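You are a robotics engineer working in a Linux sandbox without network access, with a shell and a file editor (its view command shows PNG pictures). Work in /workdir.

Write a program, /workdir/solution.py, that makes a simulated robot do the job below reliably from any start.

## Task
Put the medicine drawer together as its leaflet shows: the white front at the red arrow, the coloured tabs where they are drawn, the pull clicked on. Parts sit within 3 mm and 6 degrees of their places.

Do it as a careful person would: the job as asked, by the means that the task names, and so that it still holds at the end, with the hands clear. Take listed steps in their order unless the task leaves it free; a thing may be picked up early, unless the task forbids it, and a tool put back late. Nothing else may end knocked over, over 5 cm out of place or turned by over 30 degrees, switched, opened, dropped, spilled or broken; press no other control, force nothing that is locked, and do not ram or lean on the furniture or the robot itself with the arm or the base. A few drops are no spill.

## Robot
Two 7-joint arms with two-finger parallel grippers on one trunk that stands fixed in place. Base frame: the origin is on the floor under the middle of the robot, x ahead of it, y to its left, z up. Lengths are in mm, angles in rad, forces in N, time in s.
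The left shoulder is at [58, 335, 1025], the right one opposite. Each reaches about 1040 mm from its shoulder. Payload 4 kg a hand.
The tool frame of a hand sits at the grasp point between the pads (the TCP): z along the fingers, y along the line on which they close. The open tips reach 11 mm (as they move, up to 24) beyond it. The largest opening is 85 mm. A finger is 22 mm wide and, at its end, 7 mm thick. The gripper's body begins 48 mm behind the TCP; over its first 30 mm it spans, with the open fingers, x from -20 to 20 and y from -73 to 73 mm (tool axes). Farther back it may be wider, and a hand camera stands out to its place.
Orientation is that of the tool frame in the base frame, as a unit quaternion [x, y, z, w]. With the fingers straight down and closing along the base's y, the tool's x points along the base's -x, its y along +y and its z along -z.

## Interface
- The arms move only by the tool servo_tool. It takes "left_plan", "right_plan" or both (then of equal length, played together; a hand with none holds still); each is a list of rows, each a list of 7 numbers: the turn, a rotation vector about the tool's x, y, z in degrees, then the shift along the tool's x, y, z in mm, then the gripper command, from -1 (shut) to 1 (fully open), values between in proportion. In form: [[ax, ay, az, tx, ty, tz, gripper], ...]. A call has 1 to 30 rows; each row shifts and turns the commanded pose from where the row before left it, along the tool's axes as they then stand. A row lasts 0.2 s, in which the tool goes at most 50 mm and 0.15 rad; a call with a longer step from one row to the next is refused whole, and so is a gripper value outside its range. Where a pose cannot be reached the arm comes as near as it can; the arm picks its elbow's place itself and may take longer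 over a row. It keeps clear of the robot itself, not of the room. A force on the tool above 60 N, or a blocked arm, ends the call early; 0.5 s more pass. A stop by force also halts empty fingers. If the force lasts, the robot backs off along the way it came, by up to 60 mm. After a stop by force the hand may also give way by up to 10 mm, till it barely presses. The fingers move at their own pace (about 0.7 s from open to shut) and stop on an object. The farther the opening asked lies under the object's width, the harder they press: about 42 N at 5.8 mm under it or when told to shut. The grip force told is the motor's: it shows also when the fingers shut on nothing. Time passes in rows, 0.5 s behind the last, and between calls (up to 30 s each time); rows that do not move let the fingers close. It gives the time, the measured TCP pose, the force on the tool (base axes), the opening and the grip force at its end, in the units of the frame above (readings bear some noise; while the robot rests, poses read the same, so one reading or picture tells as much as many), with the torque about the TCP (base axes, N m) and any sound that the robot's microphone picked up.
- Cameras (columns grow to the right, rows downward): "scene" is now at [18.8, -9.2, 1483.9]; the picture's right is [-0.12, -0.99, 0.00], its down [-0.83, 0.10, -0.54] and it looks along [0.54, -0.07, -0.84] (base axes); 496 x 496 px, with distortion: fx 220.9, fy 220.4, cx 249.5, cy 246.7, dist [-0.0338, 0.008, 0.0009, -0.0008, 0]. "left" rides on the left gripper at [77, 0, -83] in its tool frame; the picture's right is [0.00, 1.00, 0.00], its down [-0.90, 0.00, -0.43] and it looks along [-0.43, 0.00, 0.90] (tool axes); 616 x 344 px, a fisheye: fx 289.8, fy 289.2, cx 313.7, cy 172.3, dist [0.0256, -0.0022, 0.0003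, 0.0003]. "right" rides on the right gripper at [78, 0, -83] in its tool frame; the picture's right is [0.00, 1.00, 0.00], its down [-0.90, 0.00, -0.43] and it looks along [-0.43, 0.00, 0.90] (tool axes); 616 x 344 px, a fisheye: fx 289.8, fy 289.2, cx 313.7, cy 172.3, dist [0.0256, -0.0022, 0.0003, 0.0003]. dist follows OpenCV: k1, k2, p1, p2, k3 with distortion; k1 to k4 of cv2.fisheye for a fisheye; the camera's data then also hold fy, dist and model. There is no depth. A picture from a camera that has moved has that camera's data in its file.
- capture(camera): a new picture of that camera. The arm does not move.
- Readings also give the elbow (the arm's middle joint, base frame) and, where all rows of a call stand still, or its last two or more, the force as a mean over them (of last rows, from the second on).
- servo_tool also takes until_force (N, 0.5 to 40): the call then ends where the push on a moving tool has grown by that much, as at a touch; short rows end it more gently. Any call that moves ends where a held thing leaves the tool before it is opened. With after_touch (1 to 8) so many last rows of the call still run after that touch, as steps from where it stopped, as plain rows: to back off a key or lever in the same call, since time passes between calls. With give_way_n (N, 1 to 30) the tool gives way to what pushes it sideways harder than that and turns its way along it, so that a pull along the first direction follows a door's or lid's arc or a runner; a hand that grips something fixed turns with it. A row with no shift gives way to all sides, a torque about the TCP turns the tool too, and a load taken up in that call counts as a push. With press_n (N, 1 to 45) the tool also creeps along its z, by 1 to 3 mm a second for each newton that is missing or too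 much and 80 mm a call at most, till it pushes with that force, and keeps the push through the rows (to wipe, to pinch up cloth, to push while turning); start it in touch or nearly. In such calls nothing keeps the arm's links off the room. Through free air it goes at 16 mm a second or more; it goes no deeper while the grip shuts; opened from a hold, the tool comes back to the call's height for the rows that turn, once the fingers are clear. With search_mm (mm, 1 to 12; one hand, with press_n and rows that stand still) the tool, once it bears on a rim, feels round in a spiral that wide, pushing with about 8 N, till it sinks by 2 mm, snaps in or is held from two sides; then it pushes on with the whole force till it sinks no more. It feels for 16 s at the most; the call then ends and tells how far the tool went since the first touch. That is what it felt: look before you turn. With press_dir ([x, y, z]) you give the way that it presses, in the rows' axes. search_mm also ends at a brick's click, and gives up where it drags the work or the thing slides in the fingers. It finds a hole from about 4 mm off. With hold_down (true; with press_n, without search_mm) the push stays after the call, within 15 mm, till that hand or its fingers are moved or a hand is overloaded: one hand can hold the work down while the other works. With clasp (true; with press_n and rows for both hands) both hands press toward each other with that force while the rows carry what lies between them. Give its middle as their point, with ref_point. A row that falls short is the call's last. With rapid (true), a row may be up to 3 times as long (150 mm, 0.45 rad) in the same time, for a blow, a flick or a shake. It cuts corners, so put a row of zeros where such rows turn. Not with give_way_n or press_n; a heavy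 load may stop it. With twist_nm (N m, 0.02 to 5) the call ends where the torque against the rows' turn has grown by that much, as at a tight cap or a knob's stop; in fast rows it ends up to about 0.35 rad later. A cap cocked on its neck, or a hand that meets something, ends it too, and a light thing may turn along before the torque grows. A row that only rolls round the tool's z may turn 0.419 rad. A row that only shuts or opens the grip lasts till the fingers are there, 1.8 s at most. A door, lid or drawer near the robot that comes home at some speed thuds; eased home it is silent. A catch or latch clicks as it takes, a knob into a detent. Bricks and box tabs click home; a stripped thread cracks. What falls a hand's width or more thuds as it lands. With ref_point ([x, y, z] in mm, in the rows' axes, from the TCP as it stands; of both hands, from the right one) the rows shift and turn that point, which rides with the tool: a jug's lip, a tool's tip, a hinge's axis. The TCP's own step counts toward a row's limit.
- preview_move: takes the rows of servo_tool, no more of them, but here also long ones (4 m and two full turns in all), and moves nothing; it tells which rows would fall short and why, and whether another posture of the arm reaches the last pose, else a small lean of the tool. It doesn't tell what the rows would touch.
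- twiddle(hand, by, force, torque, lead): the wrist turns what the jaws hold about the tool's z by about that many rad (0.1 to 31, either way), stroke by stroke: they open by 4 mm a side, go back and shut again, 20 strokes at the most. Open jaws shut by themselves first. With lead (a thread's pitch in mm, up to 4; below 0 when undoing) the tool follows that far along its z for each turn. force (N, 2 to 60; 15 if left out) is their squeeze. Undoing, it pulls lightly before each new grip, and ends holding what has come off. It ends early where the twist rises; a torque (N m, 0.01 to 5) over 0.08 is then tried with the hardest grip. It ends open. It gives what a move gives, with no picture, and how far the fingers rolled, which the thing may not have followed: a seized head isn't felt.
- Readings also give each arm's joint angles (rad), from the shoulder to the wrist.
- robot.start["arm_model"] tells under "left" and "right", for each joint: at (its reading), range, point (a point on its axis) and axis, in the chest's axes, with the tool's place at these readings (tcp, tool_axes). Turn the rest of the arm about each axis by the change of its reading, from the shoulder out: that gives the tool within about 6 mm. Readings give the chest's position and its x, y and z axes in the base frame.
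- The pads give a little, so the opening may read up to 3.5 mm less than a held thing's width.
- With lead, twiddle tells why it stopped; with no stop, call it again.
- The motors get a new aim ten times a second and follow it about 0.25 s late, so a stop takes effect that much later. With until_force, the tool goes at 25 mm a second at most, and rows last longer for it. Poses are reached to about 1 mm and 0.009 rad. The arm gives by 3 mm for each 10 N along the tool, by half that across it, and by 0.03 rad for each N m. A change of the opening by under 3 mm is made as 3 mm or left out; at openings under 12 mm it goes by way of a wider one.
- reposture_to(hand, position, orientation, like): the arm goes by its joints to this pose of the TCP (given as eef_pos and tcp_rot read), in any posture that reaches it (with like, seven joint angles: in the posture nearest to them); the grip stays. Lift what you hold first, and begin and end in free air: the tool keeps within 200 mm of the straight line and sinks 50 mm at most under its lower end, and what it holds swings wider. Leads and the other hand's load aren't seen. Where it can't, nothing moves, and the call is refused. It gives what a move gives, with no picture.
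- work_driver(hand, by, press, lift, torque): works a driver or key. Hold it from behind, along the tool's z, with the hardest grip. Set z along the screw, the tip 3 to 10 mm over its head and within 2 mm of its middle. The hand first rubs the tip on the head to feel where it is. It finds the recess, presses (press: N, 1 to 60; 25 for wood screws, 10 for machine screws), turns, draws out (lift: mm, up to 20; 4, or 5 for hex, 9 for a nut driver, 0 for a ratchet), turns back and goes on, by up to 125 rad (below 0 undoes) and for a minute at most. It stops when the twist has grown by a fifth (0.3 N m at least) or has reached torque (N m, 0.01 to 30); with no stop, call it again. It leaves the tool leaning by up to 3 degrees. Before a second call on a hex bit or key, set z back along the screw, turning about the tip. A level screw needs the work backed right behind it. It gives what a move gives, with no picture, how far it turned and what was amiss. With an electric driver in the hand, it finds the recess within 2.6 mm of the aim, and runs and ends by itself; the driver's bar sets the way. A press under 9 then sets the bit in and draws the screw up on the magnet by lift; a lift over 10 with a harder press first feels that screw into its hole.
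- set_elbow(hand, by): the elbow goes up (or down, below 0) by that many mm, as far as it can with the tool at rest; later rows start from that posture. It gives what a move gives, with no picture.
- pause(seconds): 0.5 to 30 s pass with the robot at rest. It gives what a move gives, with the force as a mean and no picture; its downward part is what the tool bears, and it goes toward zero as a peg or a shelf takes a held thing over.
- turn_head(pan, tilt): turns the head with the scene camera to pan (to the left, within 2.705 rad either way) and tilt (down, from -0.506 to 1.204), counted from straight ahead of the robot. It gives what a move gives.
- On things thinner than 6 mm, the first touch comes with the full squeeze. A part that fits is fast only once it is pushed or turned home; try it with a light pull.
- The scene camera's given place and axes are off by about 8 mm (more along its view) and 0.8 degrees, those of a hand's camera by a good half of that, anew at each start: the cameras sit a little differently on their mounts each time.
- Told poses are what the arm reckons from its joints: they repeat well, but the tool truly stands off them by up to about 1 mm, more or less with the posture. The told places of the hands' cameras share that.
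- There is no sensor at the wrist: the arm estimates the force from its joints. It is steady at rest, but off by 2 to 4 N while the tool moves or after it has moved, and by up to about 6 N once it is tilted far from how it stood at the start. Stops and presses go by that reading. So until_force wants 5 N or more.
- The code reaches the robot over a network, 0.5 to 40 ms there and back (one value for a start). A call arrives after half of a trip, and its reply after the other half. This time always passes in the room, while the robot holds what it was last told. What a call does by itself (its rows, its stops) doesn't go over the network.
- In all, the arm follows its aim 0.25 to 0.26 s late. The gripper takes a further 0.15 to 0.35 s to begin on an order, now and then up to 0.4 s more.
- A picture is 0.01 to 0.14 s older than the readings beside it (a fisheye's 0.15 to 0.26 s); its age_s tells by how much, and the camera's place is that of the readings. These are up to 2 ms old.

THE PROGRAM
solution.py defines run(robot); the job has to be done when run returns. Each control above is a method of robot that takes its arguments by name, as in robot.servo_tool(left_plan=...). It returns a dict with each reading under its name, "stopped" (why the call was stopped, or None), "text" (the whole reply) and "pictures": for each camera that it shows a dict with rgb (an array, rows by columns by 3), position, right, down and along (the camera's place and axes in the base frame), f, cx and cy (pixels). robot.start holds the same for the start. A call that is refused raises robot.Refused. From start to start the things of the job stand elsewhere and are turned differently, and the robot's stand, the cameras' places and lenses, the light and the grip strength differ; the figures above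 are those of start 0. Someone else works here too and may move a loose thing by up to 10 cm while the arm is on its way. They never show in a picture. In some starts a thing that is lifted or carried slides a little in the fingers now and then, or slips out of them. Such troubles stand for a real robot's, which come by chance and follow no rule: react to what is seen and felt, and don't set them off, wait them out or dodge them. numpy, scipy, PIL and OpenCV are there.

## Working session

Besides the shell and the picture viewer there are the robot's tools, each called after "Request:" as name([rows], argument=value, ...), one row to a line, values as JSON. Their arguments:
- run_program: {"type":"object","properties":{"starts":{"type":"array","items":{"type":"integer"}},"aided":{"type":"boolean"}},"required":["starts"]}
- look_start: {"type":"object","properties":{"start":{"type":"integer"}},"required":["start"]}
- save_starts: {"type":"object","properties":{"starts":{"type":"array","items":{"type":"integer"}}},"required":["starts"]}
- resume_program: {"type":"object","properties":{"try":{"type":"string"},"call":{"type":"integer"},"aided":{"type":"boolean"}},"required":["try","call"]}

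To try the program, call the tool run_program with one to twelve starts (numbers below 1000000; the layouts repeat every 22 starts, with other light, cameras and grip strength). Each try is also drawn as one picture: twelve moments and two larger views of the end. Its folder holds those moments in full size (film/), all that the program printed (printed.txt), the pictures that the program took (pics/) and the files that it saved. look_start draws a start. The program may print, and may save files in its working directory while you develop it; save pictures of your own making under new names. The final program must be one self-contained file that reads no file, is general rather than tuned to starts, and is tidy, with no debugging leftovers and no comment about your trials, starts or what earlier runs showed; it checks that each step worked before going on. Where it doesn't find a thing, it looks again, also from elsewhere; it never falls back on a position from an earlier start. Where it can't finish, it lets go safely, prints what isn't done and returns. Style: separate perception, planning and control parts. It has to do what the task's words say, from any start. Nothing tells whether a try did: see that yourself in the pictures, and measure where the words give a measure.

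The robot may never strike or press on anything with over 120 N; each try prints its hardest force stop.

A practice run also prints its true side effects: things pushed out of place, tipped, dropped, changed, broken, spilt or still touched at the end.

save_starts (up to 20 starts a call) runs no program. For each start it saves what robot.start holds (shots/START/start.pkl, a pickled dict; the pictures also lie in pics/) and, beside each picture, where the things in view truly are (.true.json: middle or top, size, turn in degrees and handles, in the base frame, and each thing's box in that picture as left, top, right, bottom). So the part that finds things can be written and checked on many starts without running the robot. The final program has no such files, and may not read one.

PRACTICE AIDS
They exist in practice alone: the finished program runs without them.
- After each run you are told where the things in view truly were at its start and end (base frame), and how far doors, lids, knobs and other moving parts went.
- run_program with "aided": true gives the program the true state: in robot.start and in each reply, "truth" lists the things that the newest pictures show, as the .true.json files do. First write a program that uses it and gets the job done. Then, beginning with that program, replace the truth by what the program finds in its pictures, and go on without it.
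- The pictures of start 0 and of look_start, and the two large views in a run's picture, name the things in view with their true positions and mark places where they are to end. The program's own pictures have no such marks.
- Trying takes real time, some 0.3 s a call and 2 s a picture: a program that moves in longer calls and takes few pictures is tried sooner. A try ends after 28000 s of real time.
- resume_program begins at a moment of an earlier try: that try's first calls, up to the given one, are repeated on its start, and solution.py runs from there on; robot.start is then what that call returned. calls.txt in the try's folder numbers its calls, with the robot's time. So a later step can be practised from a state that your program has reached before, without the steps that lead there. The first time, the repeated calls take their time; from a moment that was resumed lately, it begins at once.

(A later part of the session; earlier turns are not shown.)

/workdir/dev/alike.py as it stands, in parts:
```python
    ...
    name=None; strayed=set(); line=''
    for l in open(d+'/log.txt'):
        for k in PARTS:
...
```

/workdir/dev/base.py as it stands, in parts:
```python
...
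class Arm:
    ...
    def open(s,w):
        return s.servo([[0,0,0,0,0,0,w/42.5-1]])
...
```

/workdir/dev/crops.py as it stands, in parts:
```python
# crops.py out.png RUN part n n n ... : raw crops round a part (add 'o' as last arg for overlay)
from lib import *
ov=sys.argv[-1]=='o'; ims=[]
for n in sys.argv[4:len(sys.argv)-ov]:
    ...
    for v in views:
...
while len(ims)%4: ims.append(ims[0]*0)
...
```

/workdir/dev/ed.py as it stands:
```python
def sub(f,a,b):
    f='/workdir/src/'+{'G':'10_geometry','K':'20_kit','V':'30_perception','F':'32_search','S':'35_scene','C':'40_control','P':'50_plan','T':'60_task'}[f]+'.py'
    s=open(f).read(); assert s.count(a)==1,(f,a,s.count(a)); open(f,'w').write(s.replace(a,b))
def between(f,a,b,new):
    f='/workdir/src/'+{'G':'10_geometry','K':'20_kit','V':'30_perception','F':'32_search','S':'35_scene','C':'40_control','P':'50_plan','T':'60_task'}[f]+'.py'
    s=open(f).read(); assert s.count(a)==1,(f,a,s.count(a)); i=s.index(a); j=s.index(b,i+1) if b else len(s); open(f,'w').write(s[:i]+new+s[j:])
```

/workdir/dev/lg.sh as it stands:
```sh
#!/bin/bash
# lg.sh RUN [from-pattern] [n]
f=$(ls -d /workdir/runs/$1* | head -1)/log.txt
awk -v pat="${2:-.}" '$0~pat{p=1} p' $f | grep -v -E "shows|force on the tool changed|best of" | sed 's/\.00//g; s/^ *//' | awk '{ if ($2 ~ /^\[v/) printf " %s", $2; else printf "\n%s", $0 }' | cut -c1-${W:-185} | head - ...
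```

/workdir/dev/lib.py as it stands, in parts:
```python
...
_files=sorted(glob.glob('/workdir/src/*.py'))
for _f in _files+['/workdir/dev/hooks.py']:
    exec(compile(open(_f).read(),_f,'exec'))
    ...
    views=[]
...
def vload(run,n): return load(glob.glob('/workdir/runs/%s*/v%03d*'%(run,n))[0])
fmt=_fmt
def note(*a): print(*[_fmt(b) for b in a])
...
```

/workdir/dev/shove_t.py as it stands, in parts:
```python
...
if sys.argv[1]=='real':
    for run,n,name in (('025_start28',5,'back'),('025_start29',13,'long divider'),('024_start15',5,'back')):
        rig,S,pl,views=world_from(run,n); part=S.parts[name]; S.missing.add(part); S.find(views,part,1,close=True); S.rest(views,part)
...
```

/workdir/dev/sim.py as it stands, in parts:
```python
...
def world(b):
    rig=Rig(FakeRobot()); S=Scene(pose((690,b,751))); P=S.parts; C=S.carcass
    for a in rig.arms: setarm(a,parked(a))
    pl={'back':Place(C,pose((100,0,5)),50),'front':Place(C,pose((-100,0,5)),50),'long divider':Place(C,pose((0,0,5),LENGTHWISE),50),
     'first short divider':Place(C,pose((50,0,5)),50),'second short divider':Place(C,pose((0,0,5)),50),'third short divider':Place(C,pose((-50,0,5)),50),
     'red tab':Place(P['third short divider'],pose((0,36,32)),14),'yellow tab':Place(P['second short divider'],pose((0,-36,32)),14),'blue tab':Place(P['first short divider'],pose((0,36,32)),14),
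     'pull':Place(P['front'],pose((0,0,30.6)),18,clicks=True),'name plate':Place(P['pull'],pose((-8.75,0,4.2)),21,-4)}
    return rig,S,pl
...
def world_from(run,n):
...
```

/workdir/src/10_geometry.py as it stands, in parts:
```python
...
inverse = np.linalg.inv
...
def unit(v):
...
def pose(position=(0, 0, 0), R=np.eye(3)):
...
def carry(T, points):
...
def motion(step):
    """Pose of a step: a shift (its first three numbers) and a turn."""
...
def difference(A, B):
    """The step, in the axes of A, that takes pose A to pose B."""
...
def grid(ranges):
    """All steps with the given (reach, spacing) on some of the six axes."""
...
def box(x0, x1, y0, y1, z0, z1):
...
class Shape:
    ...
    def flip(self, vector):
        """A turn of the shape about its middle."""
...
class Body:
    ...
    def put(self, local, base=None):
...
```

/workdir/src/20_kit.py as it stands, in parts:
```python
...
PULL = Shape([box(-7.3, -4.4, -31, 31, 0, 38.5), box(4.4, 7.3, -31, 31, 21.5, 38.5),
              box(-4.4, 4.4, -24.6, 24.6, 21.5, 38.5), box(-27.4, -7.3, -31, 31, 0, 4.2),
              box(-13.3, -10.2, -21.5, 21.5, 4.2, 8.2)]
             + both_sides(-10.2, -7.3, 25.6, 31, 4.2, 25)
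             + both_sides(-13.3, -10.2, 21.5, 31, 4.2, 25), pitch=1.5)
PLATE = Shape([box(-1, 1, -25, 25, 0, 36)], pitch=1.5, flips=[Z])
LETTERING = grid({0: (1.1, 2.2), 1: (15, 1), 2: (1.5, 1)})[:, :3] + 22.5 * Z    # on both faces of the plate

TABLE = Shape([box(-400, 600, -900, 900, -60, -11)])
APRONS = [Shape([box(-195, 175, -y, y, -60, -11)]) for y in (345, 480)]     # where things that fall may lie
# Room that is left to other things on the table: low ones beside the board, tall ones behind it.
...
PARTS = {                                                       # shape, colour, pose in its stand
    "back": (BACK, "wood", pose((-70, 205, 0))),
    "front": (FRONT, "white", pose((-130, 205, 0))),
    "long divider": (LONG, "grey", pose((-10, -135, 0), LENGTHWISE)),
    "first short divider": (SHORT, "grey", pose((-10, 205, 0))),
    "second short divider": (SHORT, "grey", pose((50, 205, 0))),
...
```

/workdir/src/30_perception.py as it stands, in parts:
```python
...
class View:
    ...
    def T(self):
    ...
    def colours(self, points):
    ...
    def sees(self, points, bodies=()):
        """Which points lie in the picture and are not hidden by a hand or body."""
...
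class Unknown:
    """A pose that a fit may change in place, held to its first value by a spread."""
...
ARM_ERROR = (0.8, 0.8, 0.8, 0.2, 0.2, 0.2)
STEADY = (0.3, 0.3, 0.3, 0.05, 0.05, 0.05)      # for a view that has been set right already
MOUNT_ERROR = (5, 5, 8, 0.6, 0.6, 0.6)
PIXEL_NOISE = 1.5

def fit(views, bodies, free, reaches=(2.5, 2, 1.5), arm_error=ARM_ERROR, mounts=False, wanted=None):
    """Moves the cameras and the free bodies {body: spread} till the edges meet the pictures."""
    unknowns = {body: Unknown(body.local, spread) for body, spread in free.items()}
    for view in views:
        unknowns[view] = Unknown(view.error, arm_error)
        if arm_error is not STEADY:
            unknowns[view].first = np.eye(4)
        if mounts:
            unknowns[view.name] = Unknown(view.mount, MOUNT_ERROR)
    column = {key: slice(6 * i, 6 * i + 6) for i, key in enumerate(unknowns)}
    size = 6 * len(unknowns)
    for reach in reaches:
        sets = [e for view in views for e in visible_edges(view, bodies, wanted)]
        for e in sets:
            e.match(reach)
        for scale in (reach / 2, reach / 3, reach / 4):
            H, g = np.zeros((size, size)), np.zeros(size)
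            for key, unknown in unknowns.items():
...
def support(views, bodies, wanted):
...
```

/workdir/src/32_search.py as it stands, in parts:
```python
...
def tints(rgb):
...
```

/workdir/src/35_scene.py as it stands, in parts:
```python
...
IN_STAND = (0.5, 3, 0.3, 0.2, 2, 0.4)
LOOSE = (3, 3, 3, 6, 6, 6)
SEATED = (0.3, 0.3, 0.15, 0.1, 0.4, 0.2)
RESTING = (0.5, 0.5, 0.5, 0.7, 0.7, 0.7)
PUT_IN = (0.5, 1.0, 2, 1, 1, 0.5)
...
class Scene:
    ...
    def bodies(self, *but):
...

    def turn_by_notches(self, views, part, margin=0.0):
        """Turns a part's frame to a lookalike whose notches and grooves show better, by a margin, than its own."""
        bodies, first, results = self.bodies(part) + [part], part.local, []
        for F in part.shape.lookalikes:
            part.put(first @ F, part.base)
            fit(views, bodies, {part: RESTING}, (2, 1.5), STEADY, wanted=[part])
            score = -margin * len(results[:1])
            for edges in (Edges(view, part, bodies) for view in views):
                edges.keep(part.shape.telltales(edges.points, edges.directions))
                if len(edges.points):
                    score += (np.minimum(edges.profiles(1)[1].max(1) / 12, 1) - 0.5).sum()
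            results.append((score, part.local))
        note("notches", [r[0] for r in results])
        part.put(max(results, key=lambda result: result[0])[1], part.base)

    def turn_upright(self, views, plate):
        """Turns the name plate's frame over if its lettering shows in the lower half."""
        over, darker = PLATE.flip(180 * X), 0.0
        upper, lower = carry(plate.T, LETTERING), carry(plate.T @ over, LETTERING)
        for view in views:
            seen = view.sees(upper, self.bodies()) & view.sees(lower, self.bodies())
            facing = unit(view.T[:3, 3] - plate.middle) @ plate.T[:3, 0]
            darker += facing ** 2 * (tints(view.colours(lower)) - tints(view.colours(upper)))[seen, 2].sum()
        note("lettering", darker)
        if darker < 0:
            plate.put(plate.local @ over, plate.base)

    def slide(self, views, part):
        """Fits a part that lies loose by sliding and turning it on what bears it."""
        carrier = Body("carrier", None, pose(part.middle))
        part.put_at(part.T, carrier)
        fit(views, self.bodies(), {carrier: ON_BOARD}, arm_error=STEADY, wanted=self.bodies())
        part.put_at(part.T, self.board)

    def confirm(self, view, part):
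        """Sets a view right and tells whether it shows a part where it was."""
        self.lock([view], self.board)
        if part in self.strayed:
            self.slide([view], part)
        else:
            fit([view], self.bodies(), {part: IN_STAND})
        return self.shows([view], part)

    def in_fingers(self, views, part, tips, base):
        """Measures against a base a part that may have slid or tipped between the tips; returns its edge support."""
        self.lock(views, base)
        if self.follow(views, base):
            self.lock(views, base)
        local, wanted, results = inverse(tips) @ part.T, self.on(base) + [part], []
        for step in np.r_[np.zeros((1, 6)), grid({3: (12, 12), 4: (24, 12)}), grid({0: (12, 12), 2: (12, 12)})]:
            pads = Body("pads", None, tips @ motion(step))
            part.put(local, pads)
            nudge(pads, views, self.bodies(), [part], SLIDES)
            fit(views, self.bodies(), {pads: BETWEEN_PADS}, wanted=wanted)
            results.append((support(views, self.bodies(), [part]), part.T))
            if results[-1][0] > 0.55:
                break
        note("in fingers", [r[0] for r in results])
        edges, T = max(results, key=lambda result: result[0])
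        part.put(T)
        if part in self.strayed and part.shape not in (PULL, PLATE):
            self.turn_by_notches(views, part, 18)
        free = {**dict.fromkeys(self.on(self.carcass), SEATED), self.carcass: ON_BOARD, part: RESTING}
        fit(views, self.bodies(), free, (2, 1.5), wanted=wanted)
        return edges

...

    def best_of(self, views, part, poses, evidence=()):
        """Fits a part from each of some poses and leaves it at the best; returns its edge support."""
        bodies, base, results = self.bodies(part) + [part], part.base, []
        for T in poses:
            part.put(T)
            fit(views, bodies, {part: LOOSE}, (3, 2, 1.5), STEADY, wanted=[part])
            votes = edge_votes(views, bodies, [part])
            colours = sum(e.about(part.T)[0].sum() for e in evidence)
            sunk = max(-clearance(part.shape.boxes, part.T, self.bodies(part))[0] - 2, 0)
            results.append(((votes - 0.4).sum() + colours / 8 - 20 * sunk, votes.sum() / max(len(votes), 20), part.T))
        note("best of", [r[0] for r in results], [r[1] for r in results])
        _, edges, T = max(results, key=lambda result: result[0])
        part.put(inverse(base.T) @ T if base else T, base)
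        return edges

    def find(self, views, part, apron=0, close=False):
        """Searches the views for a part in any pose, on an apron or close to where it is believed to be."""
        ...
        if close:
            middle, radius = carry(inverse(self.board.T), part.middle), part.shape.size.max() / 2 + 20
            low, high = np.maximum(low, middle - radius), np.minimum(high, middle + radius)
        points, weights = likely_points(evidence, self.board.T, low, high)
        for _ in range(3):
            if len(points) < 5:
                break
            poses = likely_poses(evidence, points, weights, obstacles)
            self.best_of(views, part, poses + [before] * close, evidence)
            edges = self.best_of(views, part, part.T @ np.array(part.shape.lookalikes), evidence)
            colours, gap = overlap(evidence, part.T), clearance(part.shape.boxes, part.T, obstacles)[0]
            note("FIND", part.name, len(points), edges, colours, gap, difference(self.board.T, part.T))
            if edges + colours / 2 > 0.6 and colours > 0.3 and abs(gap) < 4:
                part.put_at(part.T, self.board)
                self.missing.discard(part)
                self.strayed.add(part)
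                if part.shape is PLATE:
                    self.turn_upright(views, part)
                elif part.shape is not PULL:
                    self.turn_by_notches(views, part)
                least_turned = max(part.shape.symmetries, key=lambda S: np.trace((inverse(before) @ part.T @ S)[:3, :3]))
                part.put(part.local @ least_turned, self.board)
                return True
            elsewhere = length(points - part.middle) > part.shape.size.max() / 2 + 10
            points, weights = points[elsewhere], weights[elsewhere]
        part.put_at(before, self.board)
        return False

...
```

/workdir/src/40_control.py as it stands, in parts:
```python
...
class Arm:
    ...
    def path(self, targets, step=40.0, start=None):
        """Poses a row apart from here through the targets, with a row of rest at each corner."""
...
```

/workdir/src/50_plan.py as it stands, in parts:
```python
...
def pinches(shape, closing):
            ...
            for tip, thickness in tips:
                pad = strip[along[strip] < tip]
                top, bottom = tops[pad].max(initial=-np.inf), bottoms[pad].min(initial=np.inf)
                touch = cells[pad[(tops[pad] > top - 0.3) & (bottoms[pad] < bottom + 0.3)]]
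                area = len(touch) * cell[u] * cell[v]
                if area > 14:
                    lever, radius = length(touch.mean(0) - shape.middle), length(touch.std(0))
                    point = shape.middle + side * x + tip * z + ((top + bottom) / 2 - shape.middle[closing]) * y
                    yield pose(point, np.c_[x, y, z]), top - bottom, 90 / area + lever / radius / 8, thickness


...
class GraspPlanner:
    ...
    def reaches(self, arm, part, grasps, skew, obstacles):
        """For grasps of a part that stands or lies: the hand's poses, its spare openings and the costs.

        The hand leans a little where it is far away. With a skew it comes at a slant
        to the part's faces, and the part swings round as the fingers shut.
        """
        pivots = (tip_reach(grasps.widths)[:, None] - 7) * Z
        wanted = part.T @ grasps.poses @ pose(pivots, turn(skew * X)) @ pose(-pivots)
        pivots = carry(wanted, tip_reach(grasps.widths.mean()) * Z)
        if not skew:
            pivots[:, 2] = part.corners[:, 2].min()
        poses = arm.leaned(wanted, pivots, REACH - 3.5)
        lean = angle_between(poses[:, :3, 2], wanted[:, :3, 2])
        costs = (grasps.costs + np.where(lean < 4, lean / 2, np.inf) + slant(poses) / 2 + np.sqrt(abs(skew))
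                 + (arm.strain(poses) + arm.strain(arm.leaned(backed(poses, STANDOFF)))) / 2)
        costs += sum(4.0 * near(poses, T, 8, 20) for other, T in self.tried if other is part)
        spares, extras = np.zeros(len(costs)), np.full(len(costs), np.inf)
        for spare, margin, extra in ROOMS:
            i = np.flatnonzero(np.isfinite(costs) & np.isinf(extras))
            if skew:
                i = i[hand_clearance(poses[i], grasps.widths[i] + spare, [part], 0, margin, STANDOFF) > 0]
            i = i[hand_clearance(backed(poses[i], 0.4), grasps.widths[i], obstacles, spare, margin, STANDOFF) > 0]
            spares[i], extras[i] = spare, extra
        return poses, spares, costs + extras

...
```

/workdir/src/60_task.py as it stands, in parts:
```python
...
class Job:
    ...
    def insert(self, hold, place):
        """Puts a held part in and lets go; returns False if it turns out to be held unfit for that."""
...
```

View /tmp/b.png

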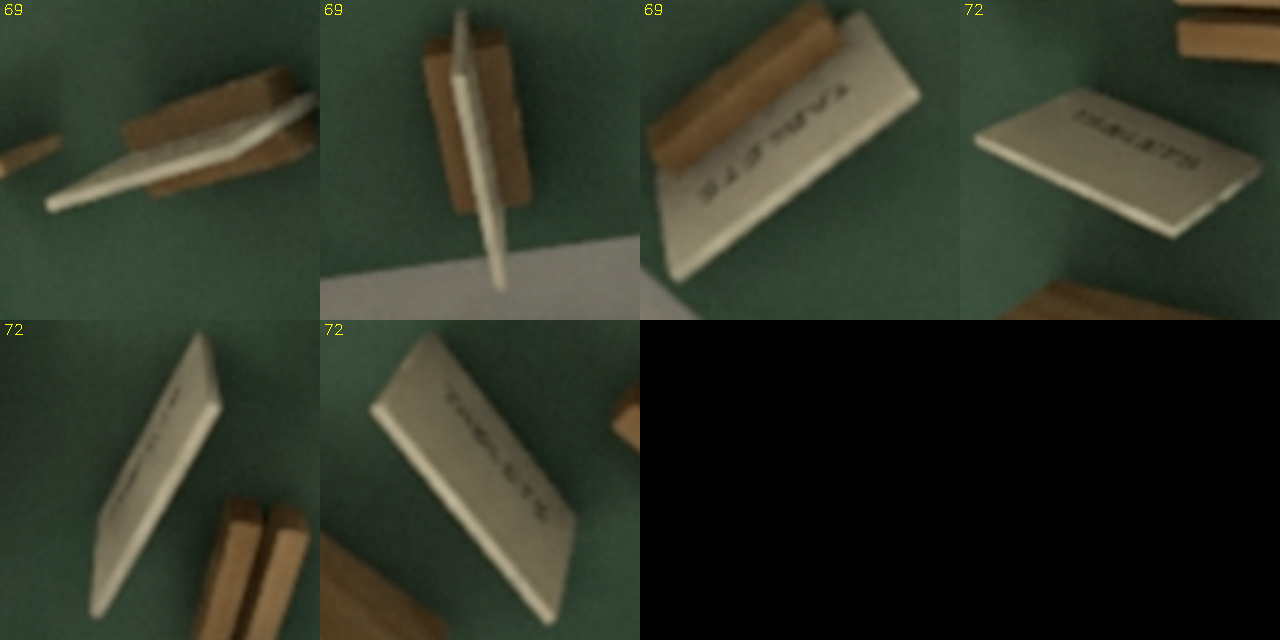

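```bash
cd /workdir; W=130 dev/lg.sh 029_start6 " 351.9 F" 75 | grep -v -E "checkpoint|rest|plans|in fingers|stopped in"; echo ......;  W=130 dev/lg.sh 029_start6 " 602.2 F" 32 | grep -v -E "checkpoint|rest|plans|in fingers|stopped in"
```

```text
351.9 FIND third short divider 2276 0.67 0.96 1.72 [15.26 99.04 49.91 -21.10 -88.74 20.60]
351.9 notches [42.30 -17.63]
351.9 PICK third short divider r w4.0 tip[0 39 31] z[0 0.26 -0.97] x[0 1 0.30] 22 skew 30 [v031_pick]
367.5 reached [-0.76 0.49 -0.25 -0.20 0.25 0.21] [-1 2.40 -0.90]
370.1 gripped 4.60 4 [4.20 5 8.30] [-1.73 12.19 -2.16 -1.60 -0.19 0.86]
371.5 lifted 4.20
376.4 notches [12.90 -28.34]
376.4 measure [0.84 0.81] [1.10 3.87 -3.45 2.44 -1.02 0.36] base [0.61 0.38] [v032_held]
376.4 miss [2.80 -0.19 21.04 2.45 -0.87 0.20] 0.84
381.0 notches [17.70 -27.96]
381.0 measure [0.68 0.91] [0.04 -0.26 -0.43 -0.11 0.41 0.46] base [0.79 0.17] [v033_held]
381.0 miss [0.51 1.65 -0.31 -0.26 0.51 0.63] 0.92
389.0 lowered [0.33 1.13 12.27 0.13 -0.04 0.41] [1 1.10 1.10]
390.9 notches [14.20 -23.81]
390.9 measure [0.86 0.71] [0.94 -9.69 16.17 -19.43 -0.40 0.83] base [0.77 0.39] [v034_held]
390.9 miss [1.61 -11.72 39.79 -19.13 -0.19 0.68] 0.73
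396.9 notches [18.95 -22.86]
396.9 measure [0.85 0.79] [0.13 -0.62 -1.33 -0.30 -0.27 -0.25] base [0.76 0.31] [v035_held]
396.9 miss [0.30 -1.25 -0.98 -0.23 -0.50 -0.39] 0.74
404.4 lowered [1.22 2.77 34.56 0.10 -0.37 -0.27] [0.30 -0.90 1.70]
405.9 notches [8.61 -24.78]
405.9 measure [0.56 0.43] [0.75 -2.60 2.99 -4.86 -0.51 0.41] base [0.83 0.37] [v036_held]
405.9 miss [1.63 -1.37 26.97 -5 -0.55 0.42] 0.74
410.5 notches [15.44 -23.07]
410.5 measure [0.64 0.88] [0.13 0.24 -0.08 0.53 -0.42 -0.35] base [0.77 0.37] [v037_held]
410.5 miss [-0.19 0.61 -0.52 0.54 -0.05 -0.71] 0.73
418.1 lowered [2.04 2.97 34.97 -0.14 -0.53 -0.26] [-0.80 -0.40 1.50]
419.6 notches [13.59 -20.78]
419.6 measure [0.74 0.67] [1.06 -4.15 5.20 -7.18 -0.45 0.64] base [0.78 0.40] [v038_held]
419.6 miss [3.30 -3.47 29.50 -7.56 -0.42 0.86] 1.54
424.2 notches [17.02 -20.27]
424.2 measure [0.78 0.93] [-0.52 -0.56 -0.62 -0.34 0.09 -0.66] base [0.67 0.52] [v039_held]
424.2 miss [-1.37 -0.32 -1.51 -0.26 0.16 -0.81] 1.53
428.5 notches [17.16 -20.50]
428.5 measure [0.60 0.91] [-0.52 0.15 0.20 -0.16 -0.08 -0.30] base [0.69 0.47] [v040_held]
428.5 miss [-0.34 1.07 -0.02 0.12 -0.44 -0.28] 1.80
434.6 lowered [-0.36 -0.76 49.58 -0.14 -0.19 -0.26] [-0.50 -0.60 1.50]
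435.9 notches [12.81 -22.46]
435.9 measure [0.63 0.82] [0.33 0.01 0.84 0.14 0.18 0.03] base [0.72 0.55] [v041_held]
435.9 miss [-1.75 -0.40 24.90 0.05 0.50 0.22] 2.04
440.5 notches [12.70 -20.90]
440.5 measure [0.66 0.94] [-0.54 0.17 -0.51 -0.11 -0.11 -0.10] base [0.69 0.51] [v042_held]
440.5 miss [-0.08 0.49 -0.77 -0.14 -0.19 0.10] 2
448.2 lowered [0.94 1 6.25 0.34 -1.04 0.01] [0.80 0.80 6.30]
450.1 notches [11.40 -24.31]
450.1 measure [0.63 0.80] [0.52 0.04 1.32 -0.30 0.10 0.16] base [0.68 0.51] [v043_held]
450.1 miss [2.46 0.21 21.46 -0.47 1.38 0.28] 2.59
454.8 notches [16.62 -21.36]
454.8 measure [0.66 0.92] [-0.27 -0.55 -1.04 -0.17 -0.09 -0.10] base [0.72 0.44] [v044_held]
454.8 miss [0.20 -0.35 -0.34 -0.24 -0.07 -0.10] 2.15
462.2 lowered [0.72 0.59 22.43 1.16 -0.25 0.31] [-2.80 -0.40 -2.80]
464.0 TROUBLE the third short divider does not go in
484.2 FIND third short divider 5355 0.97 0.97 1.10 [-42.25 175 3.07 0.27 61.95 -0.14]
484.2 notches [55.40 -19.73] [v046_close]
504.0 FIND third short divider 2134 0.64 0.93 2.98 [-41.81 175.63 5.64 0.35 63.90 -0.17]
504.0 notches [41 -19.72]
......

602.2 FIND third short divider 2274 0.80 0.96 1.16 [-113.11 166.15 3.83 -1.35 66.78 0.79]
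602.2 notches [44 -19.35]
602.2 PICK third short divider l w4.0 tip[0 -39 31] z[0 -0.26 -0.97] x[0 -1 0.30] 22 skew 45 [v053_pick]
613.4 reached [0.77 0.29 0.04 -0.28 0.34 0.11] [0.60 0.40 -0.10]
615.9 gripped 9.50 4 [1.80 2.80 13.40] [2.09 1.41 -10.34 -0.36 0.32 1.02]
617.2 lifted 4.20
622.8 notches [14.36 -23.57]
622.8 measure [0.83 0.76] [1.14 -9.46 -8.13 -7.01 0.03 -1.47] base [0.71 0.30] [v054_held]
622.8 miss [0.07 -8.77 14.34 -6.67 -0.06 -1.18] 1
627.4 notches [18.97 -25.30]
627.4 measure [0.74 0.75] [1.03 0.15 -0.79 0.24 -0.46 -0.34] base [0.68 0.32] [v055_held]
627.4 miss [0.75 -0.19 -0.37 0.41 -0.29 -0.14] 0.91
633.6 lowered [-0.43 -0.03 48.37 0.48 -0.22 -0.30] [-0.20 -0.70 1.30]
634.9 notches [14.38 -23.56]
634.9 measure [0.79 0.57] [0.53 1.27 1.38 0.90 -0.23 -0.63] base [0.68 0.27] [v056_held]
634.9 miss [0.77 1.02 25 0.40 0.06 -0.23] 0.93
639.5 notches [18.38 -22.49]
639.5 measure [0.72 0.59] [0.69 -0.15 -1.55 0.16 -0.47 -0.45] base [0.70 0.25] [v057_held]
639.5 miss [0.89 -0.09 -1.75 0.56 -0.37 -0.18] 0.84
646.7 lowered [0.33 -3.99 35.45 -0.17 -0.31 -0.10] [0.70 0 2]
648.2 notches [13.07 -21.51]
648.2 measure [0.48 0.50] [0.67 4.43 3.79 6.82 -0 -0.41] base [0.74 0.30] [v058_held]
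648.2 miss [2.11 4.24 28.17 7.05 -0.08 -0.79] 0.65
```

```bash
cd /workdir/dev && cat > /tmp/e7.py <<'EOF'
import sys; sys.path.insert(0,'/workdir/dev')
from ed import *
sub('K','box(-195, 175, -y, y, -60, -11)','box(-195, 150, -y, y, -60, -11)')
sub('P','90 / area + lever / radius / 8','90 / area + (lever / radius / 6) ** 2')
sub('P','np.sqrt(abs(skew))','abs(skew) / 3')
EOF
python3 /tmp/e7.py; cat > /tmp/a8.py <<'EOF'
import sys; sys.path.insert(0,'/workdir/dev')
from sim import *
import lib; lib.note=lambda *a:0
band=grid({0:(1.1,2.2),2:(1.5,1.5)})[:,None,:3]+np.arange(-17,17.1,0.5)[:,None]*Y+22.5*Z
def score(views,bodies,plate):
    over=PLATE.flip(180*X); tot=[0,0]; 
    for view in views:
        pts=[carry(plate.T@F,band.reshape(-1,3)) for F in (np.eye(4),over)]
        pts[1]=pts[1].reshape(band.shape)[:,::-1].reshape(-1,3)
        seen=(view.sees(pts[0],bodies)&view.sees(pts[1],bodies)).reshape(band.shape[:2])
        facing=unit(view.T[:3,3]-plate.middle)@plate.T[:3,0]
        for k in (0,1):
            shade=tints(view.colours(pts[k]))[:,2].reshape(band.shape[:2])
            rough=np.abs(shade[:,4:]-2*shade[:,2:-2]+shade[:,:-4]); ok=seen[:,4:]&seen[:,:-4]
            tot[k]+=facing**2*np.minimum(rough,0.15)[ok].sum()
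    return tot
for run,ns in (('029_start2',(68,69,71,72)),('029_start6',(99,100,105)),('024_start0',(75,76)),('024_start1',(91,92,95,99))):
    for n in ns:
        rig,S,pl,views=world_from(run,n); p=S.parts['name plate']; S.missing.add(p)
        if S.find(views,p,1,close=len(views)==3): print(run,n,len(views),fmt(score(views,S.bodies(),p)),fmt(p.T[:3,2]))
for d in sorted(glob.glob('/workdir/runs/029*')):
    name=None; out=[]
    for l in open(d+'/log.txt'):
        if 'PICK' in l: name='name plate' in l
        if name and '[v' in l and ('_held' in l or '_done' in l):
            views,B=vload(os.path.basename(d),int(l.split('[v')[1][:3])); out.append(fmt(score(views,list(B.values()),B['name plate'])))
    print(d[-7:],*out)
EOF
python3 /tmp/a8.py
```

```text
029_start2 68 4 [0.07 0.09] [-0.03 0.04 -1.00]
029_start2 69 3 [0.60 2.98] [0.00 -0.00 -1.00]
029_start2 71 4 [0.13 0.09] [-0.01 -0.01 -1.00]
029_start2 72 3 [5.01 0.66] [-0.00 0.00 -1.00]
029_start6 99 4 [15.99 1.34] [-1.00 0.00 -0.01]
029_start6 100 3 [44.32 2.63] [-1.00 0.00 0.01]
029_start6 105 3 [31.42 2.27] [-1.00 0.00 0.01]
024_start0 75 4 [27.42 0.67] [-1.00 -0.01 0.01]
024_start0 76 3 [47.42 1.39] [-1.00 -0.01 -0.00]
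024_start1 91 4 [0.45 0.20] [-0.15 -0.03 -0.99]
024_start1 92 3 [0.63 1.72] [-0.11 -0.01 -0.99]
024_start1 95 3 [9.07 1.03] [-0.00 0.00 -1.00]
024_start1 99 3 [31.90 1.95] [-0.78 0.62 -0.00]
_start0 [6.92 0.49] [6.85 0.45] [2.02 1.40] [6.14 0.53]
_start1 [6.29 0.24] [3.81 0.14] [5.74 0.41]
_start2 [0.00 0.00] [7.22 0.21] [4.71 0.22] [1.24 1.93] [5.12 0.38]
_start3 [7.18 0.29] [6.39 0.28] [7.26 0.42]
_start4 [7.04 0.96] [5.84 0.62] [6.04 0.84]
_start5 [16.33 0.85] [9.52 0.26] [5.27 0.13] [1.38 2.33] [6.92 0.38]
_start6
_start7 [9.13 0.28] [5.96 0.15] [6.76 0.39]
```

```bash
cd /workdir/dev && cat > /tmp/e8.py <<'EOF'
import sys; sys.path.insert(0,'/workdir/dev')
from ed import *
between('K','LETTERING = ','\nTABLE','''# Lines along the lettering on both faces of the plate.
LETTERING = grid({0: (1.1, 2.2), 2: (1.5, 1.5)})[:, None, :3] + np.arange(-17, 17.1, 0.5)[:, None] * Y + 22.5 * Z
''')
between('S','    def turn_upright(self','    def slide(self','''    def turn_by_lettering(self, views, plate):
        """Turns the name plate's frame over if its lettering shows in the lower half."""
        halves = carry(plate.T, [LETTERING, LETTERING * (1, 1, -1) + PLATE.size[2] * Z])
        points, upright = halves.reshape(-1, 3), 0.0
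        for view in views:
            seen = view.sees(points, self.bodies()).reshape(halves.shape[:3]).all(0)
            shade = tints(view.colours(points))[:, 2].reshape(halves.shape[:3])
            upper, lower = np.minimum(np.abs(shade[..., 4:] - 2 * shade[..., 2:-2] + shade[..., :-4]), 0.15)
            facing = unit(view.T[:3, 3] - plate.middle) @ plate.T[:3, 0]
            upright += facing ** 2 * (upper - lower)[seen[:, 4:] & seen[:, :-4]].sum()
        note("lettering", upright)
        if upright < -0.5:
            plate.put(plate.local @ PLATE.flip(180 * X), plate.base)

    def turn_right(self, views, part, margin=0.0):
        """Settles which way round a part is, where its outline leaves that open."""
        if part.shape is PLATE:
            self.turn_by_lettering(views, part)
        elif part.shape is not PULL:
            self.turn_by_notches(views, part, margin)

''')
sub('S','def turn_by_notches(self, views, part, margin=0.0)','def turn_by_notches(self, views, part, margin)')
sub('S','''                if part.shape is PLATE:
                    self.turn_upright(views, part)
                elif part.shape is not PULL:
                    self.turn_by_notches(views, part)
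''','''                self.turn_right(views, part)
''')
sub('S','''        if part in self.strayed and part.shape not in (PULL, PLATE):
            self.turn_by_notches(views, part, 18)
''','''        if part in self.strayed:
            self.turn_right(views, part, 18)
''')
EOF
python3 /tmp/e8.py; cat > /tmp/a9.py <<'EOF'
import sys; sys.path.insert(0,'/workdir/dev')
from sim import *
import lib; lib.note=lambda *a: print('   ',*[fmt(b) for b in a]) if a[0] in ('lettering','FIND') else 0
for run,n in (('029_start2',69),('029_start2',72),('024_start1',92)):
    rig,S,pl,views=world_from(run,n); p=S.parts['name plate']; S.missing.add(p); S.find(views,p,1,close=True); print(fmt(p.T[:3,2]))
for run,n,name in (('029_start1',13,'front'),('029_start1',22,'front'),('029_start1',12,'front'),('029_start1',21,'front')):
    rig,S,pl,views=world_from(run,n); p=S.parts[name]; S.missing.add(p); ok=S.find(views,p,1,close=len(views)==3)
    T0=p.T; B=S.bodies(p)+[p]; rnd=np.random.default_rng(0); out=[]; t=time.time()
    for k in range(8):
        p.put(T0@pose(p.shape.middle)@motion(rnd.normal(size=6)*4*(k>0))@pose(-p.shape.middle))
        fit(views,B,{p:(8,8,8,10,10,10)},(12,8,5,3,2,1.5),STEADY,wanted=[p]); out.append((support(views,B,[p]),difference(T0,p.T)))
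    print(n,time.time()-t,fmt([o[0] for o in out]),fmt(max(out,key=lambda o:o[0])[1]))
EOF
python3 /tmp/a9.py
```

```text
    FIND name plate 100 0.94 0.91 0.29 [-19.86 -267.99 36.70 -0.17 179.96 -0.04]
    lettering -2.39
[-0.00 0.00 1.00]
    FIND name plate 365 0.93 0.93 -0.33 [-48.64 -235.90 -0.27 0.18 -0.22 164.40]
    lettering -4.35
[-0.00 0.00 -1.00]
    FIND name plate 101 0.83 0.87 -0.07 [-20.53 -268.19 0.74 -0.29 6.08 0.01]
    lettering 1.08
[0.11 0.01 0.99]
    FIND front 1458 0.57 0.93 0.76 [-140.09 204.32 16.42 -1.03 -106.29 -1.28]
13 2.908275604248047 [0.91 0.91 0.57 0.91 0.91 0.58 0.91 0.42] [0.88 0.20 -0.26 -0.01 -4.28 -0.02]
    FIND front 1282 0.47 0.88 -0.90 [-141.94 206.52 8.73 0.95 -101.00 1.29]
22 3.1174542903900146 [0.53 0.71 0.57 0.71 0.71 0.58 0.80 0.81] [2.43 -0.90 2.96 0.04 -4.41 -0.08]
    FIND front 3726 0.31 0.90 -1.46 [-139.91 203.19 8.39 -107.95 -3.37 138.02]
12 8.592061042785645 [0.28 0.19 0.50 0.24 0.20 0.61 0.30 0.30] [10.30 1.43 -2.32 0.68 -30.46 3.06]
    FIND front 3124 0.76 0.87 -1.20 [-142.88 205.20 9.09 0.77 -102.00 1.58]
21 9.038657665252686 [0.88 0.63 0.89 0.64 0.66 0.89 0.66 0.68] [2.20 -0.22 1.30 -0.30 -3.15 -0.33]
```

```bash
cd /workdir/dev && cat > /tmp/e9.py <<'EOF'
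import sys; sys.path.insert(0,'/workdir/dev')
from ed import *
sub('V','''STEADY = (0.3, 0.3, 0.3, 0.05, 0.05, 0.05)      # for a view that has been set right already
''','')
between('V','def fit(views','    column = {','''def fit(views, bodies, free, reaches=(2.5, 2, 1.5), steady=False, mounts=False, wanted=None):
    """Moves the free bodies {body: spread}, and the views unless they are steady, till the edges meet the pictures."""
    unknowns = {body: Unknown(body.local, spread) for body, spread in free.items()}
    for view in () if steady else views:
        unknowns[view] = Unknown(view.error, arm_error)
        unknowns[view].first = np.eye(4)
        if mounts:
            unknowns[view.name] = Unknown(view.mount, MOUNT_ERROR)
''')
EOF
grep -n "STEADY\|arm_error\|(3, 3, 3, 0.3\|(30, 30, 30, 2" ../src/*.py
```

```text
../src/30_perception.py:181:STEADY = (0.3, 0.3, 0.3, 0.05, 0.05, 0.05)      # for a view that has been set right already
../src/30_perception.py:186:def fit(views, bodies, free, reaches=(2.5, 2, 1.5), arm_error=ARM_ERROR, mounts=False, wanted=None):
../src/30_perception.py:190:        unknowns[view] = Unknown(view.error, arm_error)
../src/30_perception.py:191:        if arm_error is not STEADY:
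../src/35_scene.py:64:            fit(views, self.bodies(), {base: ON_BOARD}, (4, 3, 2), STEADY, wanted=self.on(base))
../src/35_scene.py:95:            fit(views, bodies, {part: RESTING}, (2, 1.5), STEADY, wanted=[part])
../src/35_scene.py:130:        fit(views, self.bodies(), {carrier: ON_BOARD}, arm_error=STEADY, wanted=self.bodies())
../src/35_scene.py:194:            fit(views, bodies, {part: LOOSE}, (3, 2, 1.5), STEADY, wanted=[part])
../src/60_task.py:78:                fit([view], [kit], {kit: ON_TABLE}, (5, 4, 3, 2), (3, 3, 3, 0.3, 0.3, 0.3))
../src/60_task.py:89:                fit([view], [kit], {}, (5, 4, 3, 2), (30, 30, 30, 2, 2, 2))
```

```bash
cd /workdir/dev && cat > /tmp/e9.py <<'EOF'
import sys; sys.path.insert(0,'/workdir/dev')
from ed import *
sub('V','''STEADY = (0.3, 0.3, 0.3, 0.05, 0.05, 0.05)      # for a view that has been set right already
''','')
sub('V','''    """Moves the cameras and the free bodies {body: spread} till the edges meet the pictures."""''','''    """Moves the free bodies {body: spread}, and the cameras by an arm_error, till the edges meet the pictures."""''')
sub('V','''    for view in views:
        unknowns[view] = Unknown(view.error, arm_error)
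        if arm_error is not STEADY:
            unknowns[view].first = np.eye(4)
''','''    for view in views if arm_error else ():
        unknowns[view] = Unknown(view.error, arm_error)
        unknowns[view].first = np.eye(4)
''')
sub('S','(4, 3, 2), STEADY,','(4, 3, 2), arm_error=None,')
sub('S','(2, 1.5), STEADY,','(2, 1.5), arm_error=None,')
sub('S','(3, 2, 1.5), STEADY,','(3, 2, 1.5), arm_error=None,')
sub('S',', arm_error=STEADY, wanted=self.bodies())',')')
sub('S','''LOOSE = (3, 3, 3, 6, 6, 6)
''','''LOOSE = (3, 3, 3, 6, 6, 6)
ASTRAY = (8, 8, 8, 10, 10, 10)
''')
sub('S','''SHAKE = ''','''JOLTS = np.r_[np.zeros((1, 6)), np.random.default_rng(0).normal(0, 4, (6, 6))]
SHAKE = ''')
sub('S','''    def best_of(self''','''    def jolted(self, views, part):
        """A part's pose, and those to which its edges are drawn from afar after small jolts."""
        bodies, poses, middle = self.bodies(part) + [part], [part.T], pose(part.shape.middle)
        for T in part.T @ middle @ motion(JOLTS) @ inverse(middle):
            part.put(T)
            fit(views, bodies, {part: ASTRAY}, (12, 8, 5, 3), arm_error=None, wanted=[part])
            poses.append(part.T)
        return poses

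    def best_of(self''')
sub('S','''        bodies, base, results = self.bodies(part) + [part], part.base, []
''','''        bodies, results = self.bodies(part) + [part], []
''')
sub('S','''        part.put(inverse(base.T) @ T if base else T, base)
''','''        part.put(T)
''')
sub('S','''            self.best_of(views, part, poses + [before] * close, evidence)
''','''            self.best_of(views, part, poses + [before] * close, evidence)
            self.best_of(views, part, self.jolted(views, part), evidence)
''')
sub('S','''        part.put(T)
        if part in self.strayed:
''','''        part.put(T)
        if edges < 0.55 and part in self.strayed:
            edges = self.best_of(views, part, self.jolted(views, part))
        if part in self.strayed:
''')
EOF
python3 /tmp/e9.py; cat > /tmp/a10.py <<'EOF'
import sys; sys.path.insert(0,'/workdir/dev')
from sim import *
import lib; lib.note=lambda *a: 0
for d in sorted(glob.glob('/workdir/runs/029*')+glob.glob('/workdir/runs/024*')):
    name=None; strayed=set(); run=os.path.basename(d); last=None
    for l in open(d+'/log.txt'):
        for k in PARTS:
            if 'PICK '+k in l: name=k
            if 'FIND '+k in l: strayed.add(k)
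        if 'in fingers' in l: last=max(map(float,l.split('[')[1].split(']')[0].split()))
        if '_held' in l and name in strayed and last<0.55:
            n=int(l.split('[v')[1][:3]); rig,S,pl,views=world_from(run,n); p=S.parts[name]; T0=p.T; p.put(T0)
            e=S.best_of(views,p,S.jolted(views,p)); print(run[2:],n,name[:9],last,'-> %.2f'%e,fmt(difference(T0@pose(p.shape.middle),p.T@pose(p.shape.middle)).round()).replace('.00',''),flush=True)
EOF
timeout 570 python3 /tmp/a10.py | paste - - | cut -c1-170
```

```text
4_start1 77 pull 0.51 -> 0.53 [0 -0 -0 -0 0 -0]	4_start1 79 pull 0.39 -> 0.41 [0 0 -1 0 -0 -0]
4_start1 80 pull 0.45 -> 0.45 [-0 -0 -0 0 -0 0]	4_start1 81 pull 0.44 -> 0.44 [-0 0 -0 -0 0 0]
4_start1 82 pull 0.36 -> 0.32 [2 -1 2 4 -7 0]	4_start1 87 pull 0.43 -> 0.45 [0 -0 -0 0 -0 0]
4_start1 88 pull 0.43 -> 0.43 [0 -0 -0 0 -0 0]	4_start10 7 back 0.5 -> 0.70 [1 -1 1 1 3 0]
4_start17 16 front 0.39 -> 0.76 [-0 0 1 1 1 -0]	4_start17 75 pull 0.48 -> 0.50 [-0 0 -0 -0 -0 -0]
4_start17 76 pull 0.48 -> 0.50 [-0 0 0 -0 0 -1]	9_start0 60 pull 0.48 -> 0.50 [-0 0 0 -0 0 -0]
9_start1 24 front 0.5 -> 0.42 [0 4 0 0 0 0]	9_start1 25 front 0.36 -> 0.43 [-0 1 1 3 1 -0]
9_start4 11 front 0.44 -> 0.82 [-1 -3 -5 -3 4 2]	9_start4 12 front 0.51 -> 0.58 [-1 -3 -3 -2 1 2]
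9_start4 13 front 0.51 -> 0.58 [-1 -2 -3 -0 1 0]	9_start4 14 front 0.45 -> 0.49 [1 -0 3 0 -1 -0]
9_start4 15 front 0.37 -> 0.49 [-1 5 -2 1 -3 -3]	9_start4 16 front 0.5 -> 0.81 [-1 1 -1 1 -0 -2]
9_start6 95 pull 0.5 -> 0.52 [0 0 -0 -1 1 -1]	9_start6 96 pull 0.52 -> 0.52 [0 0 -0 -0 1 -1]
9_start7 52 pull 0.5 -> 0.54 [0 1 1 -1 -0 0]	
```

```bash
cd /workdir; W=150 dev/lg.sh 029_start4 "OWN DROP front" 48 | grep -v -E "checkpoint|rest|plans|in fingers|stopped in|notches"; cd dev; python3 crops.py /tmp/a.png 029_start4 front 11 12 14 15 o
```

```text
101.0 OWN DROP front [576.60 118.30 895.30]
101.0 TROUBLE own drop
111.9 FIND front 6399 0.88 0.97 0.45 [-108.63 116 13.29 -118.90 4.94 117.19]
133.5 FIND front 3051 0.88 0.97 -0.05 [-109.12 116.25 12.89 -3.81 -90.25 -14.77]
133.5 PICK front r w8.0 tip[0 35 59] z[0 0.26 -0.97] x[0 1 0.30] 22 skew 45 [v010_pick]
149.0 reached [-0.69 -0 0.56 -0.41 0.18 -0.12] [-0.90 0.10 -0.80]
151.7 gripped 11.80 8 [-4.30 -1.50 6.50] [3.59 3.32 -5.02 -0.86 -0.16 0.06]
153.1 lifted 8.70
157.8 measure [0.16 0.51] [10.11 2.94 -0.05 -0.27 -11.13 -2.86] base [0.83 0.80] [v011_held]
157.8 miss [9.17 2.40 22.15 -0.42 -10.73 -2.90] 0.75
170.6 measure [0.39 0.54] [0.60 1.85 2.79 1.44 0.93 -0.13] base [0.85 0.79] [v012_held]
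170.6 miss [0.84 1.51 2.94 1.35 1.04 -0.21] 0.77
182.9 measure [0.29 0.61] [-1.80 -3.68 -2 -2.77 1.31 1.66] base [0.89 0.80] [v013_held]
182.9 miss [-2.22 -3.85 -2.04 -2.94 1.43 1.56] 0.68
194.8 measure [0.51 0.41] [0.63 5.23 7.01 1.47 0.61 -0.43] base [0.85 0.81] [v014_held]
194.8 miss [1.40 5.10 7.24 1.84 0.62 -0.42] 0.71
210.0 lowered [1.42 -0.06 27.38 -0.01 -0.16 -0.14] [1.20 -1.30 0.90]
211.7 measure [0.46 0.35] [-4.18 -27.42 12.42 -24.06 9.80 6.95] base [0.83 0.78] [v015_held]
211.7 miss [-5.57 -27.23 36.65 -23.90 9.67 6.77] 0.81
223.9 measure [0.55 0.48] [-1.79 -1.20 -8.87 -2.13 0.86 -1.25] base [0.88 0.78] [v016_held]
223.9 miss [-2.56 -0.91 15.16 -2 1.02 -1.04] 0.85
234.4 measure [0.74 0.74] [-1.04 1.22 -1.33 1.19 -0.58 -1.61] base [0.88 0.76] [v017_held]
234.4 miss [-0.78 1.30 -0.58 1.15 -0.58 -1.69] 0.78
238.6 measure [0.77 0.77] [0.03 0.04 0.09 -0.01 -0.05 0.06] base [0.89 0.78] [v018_held]
```

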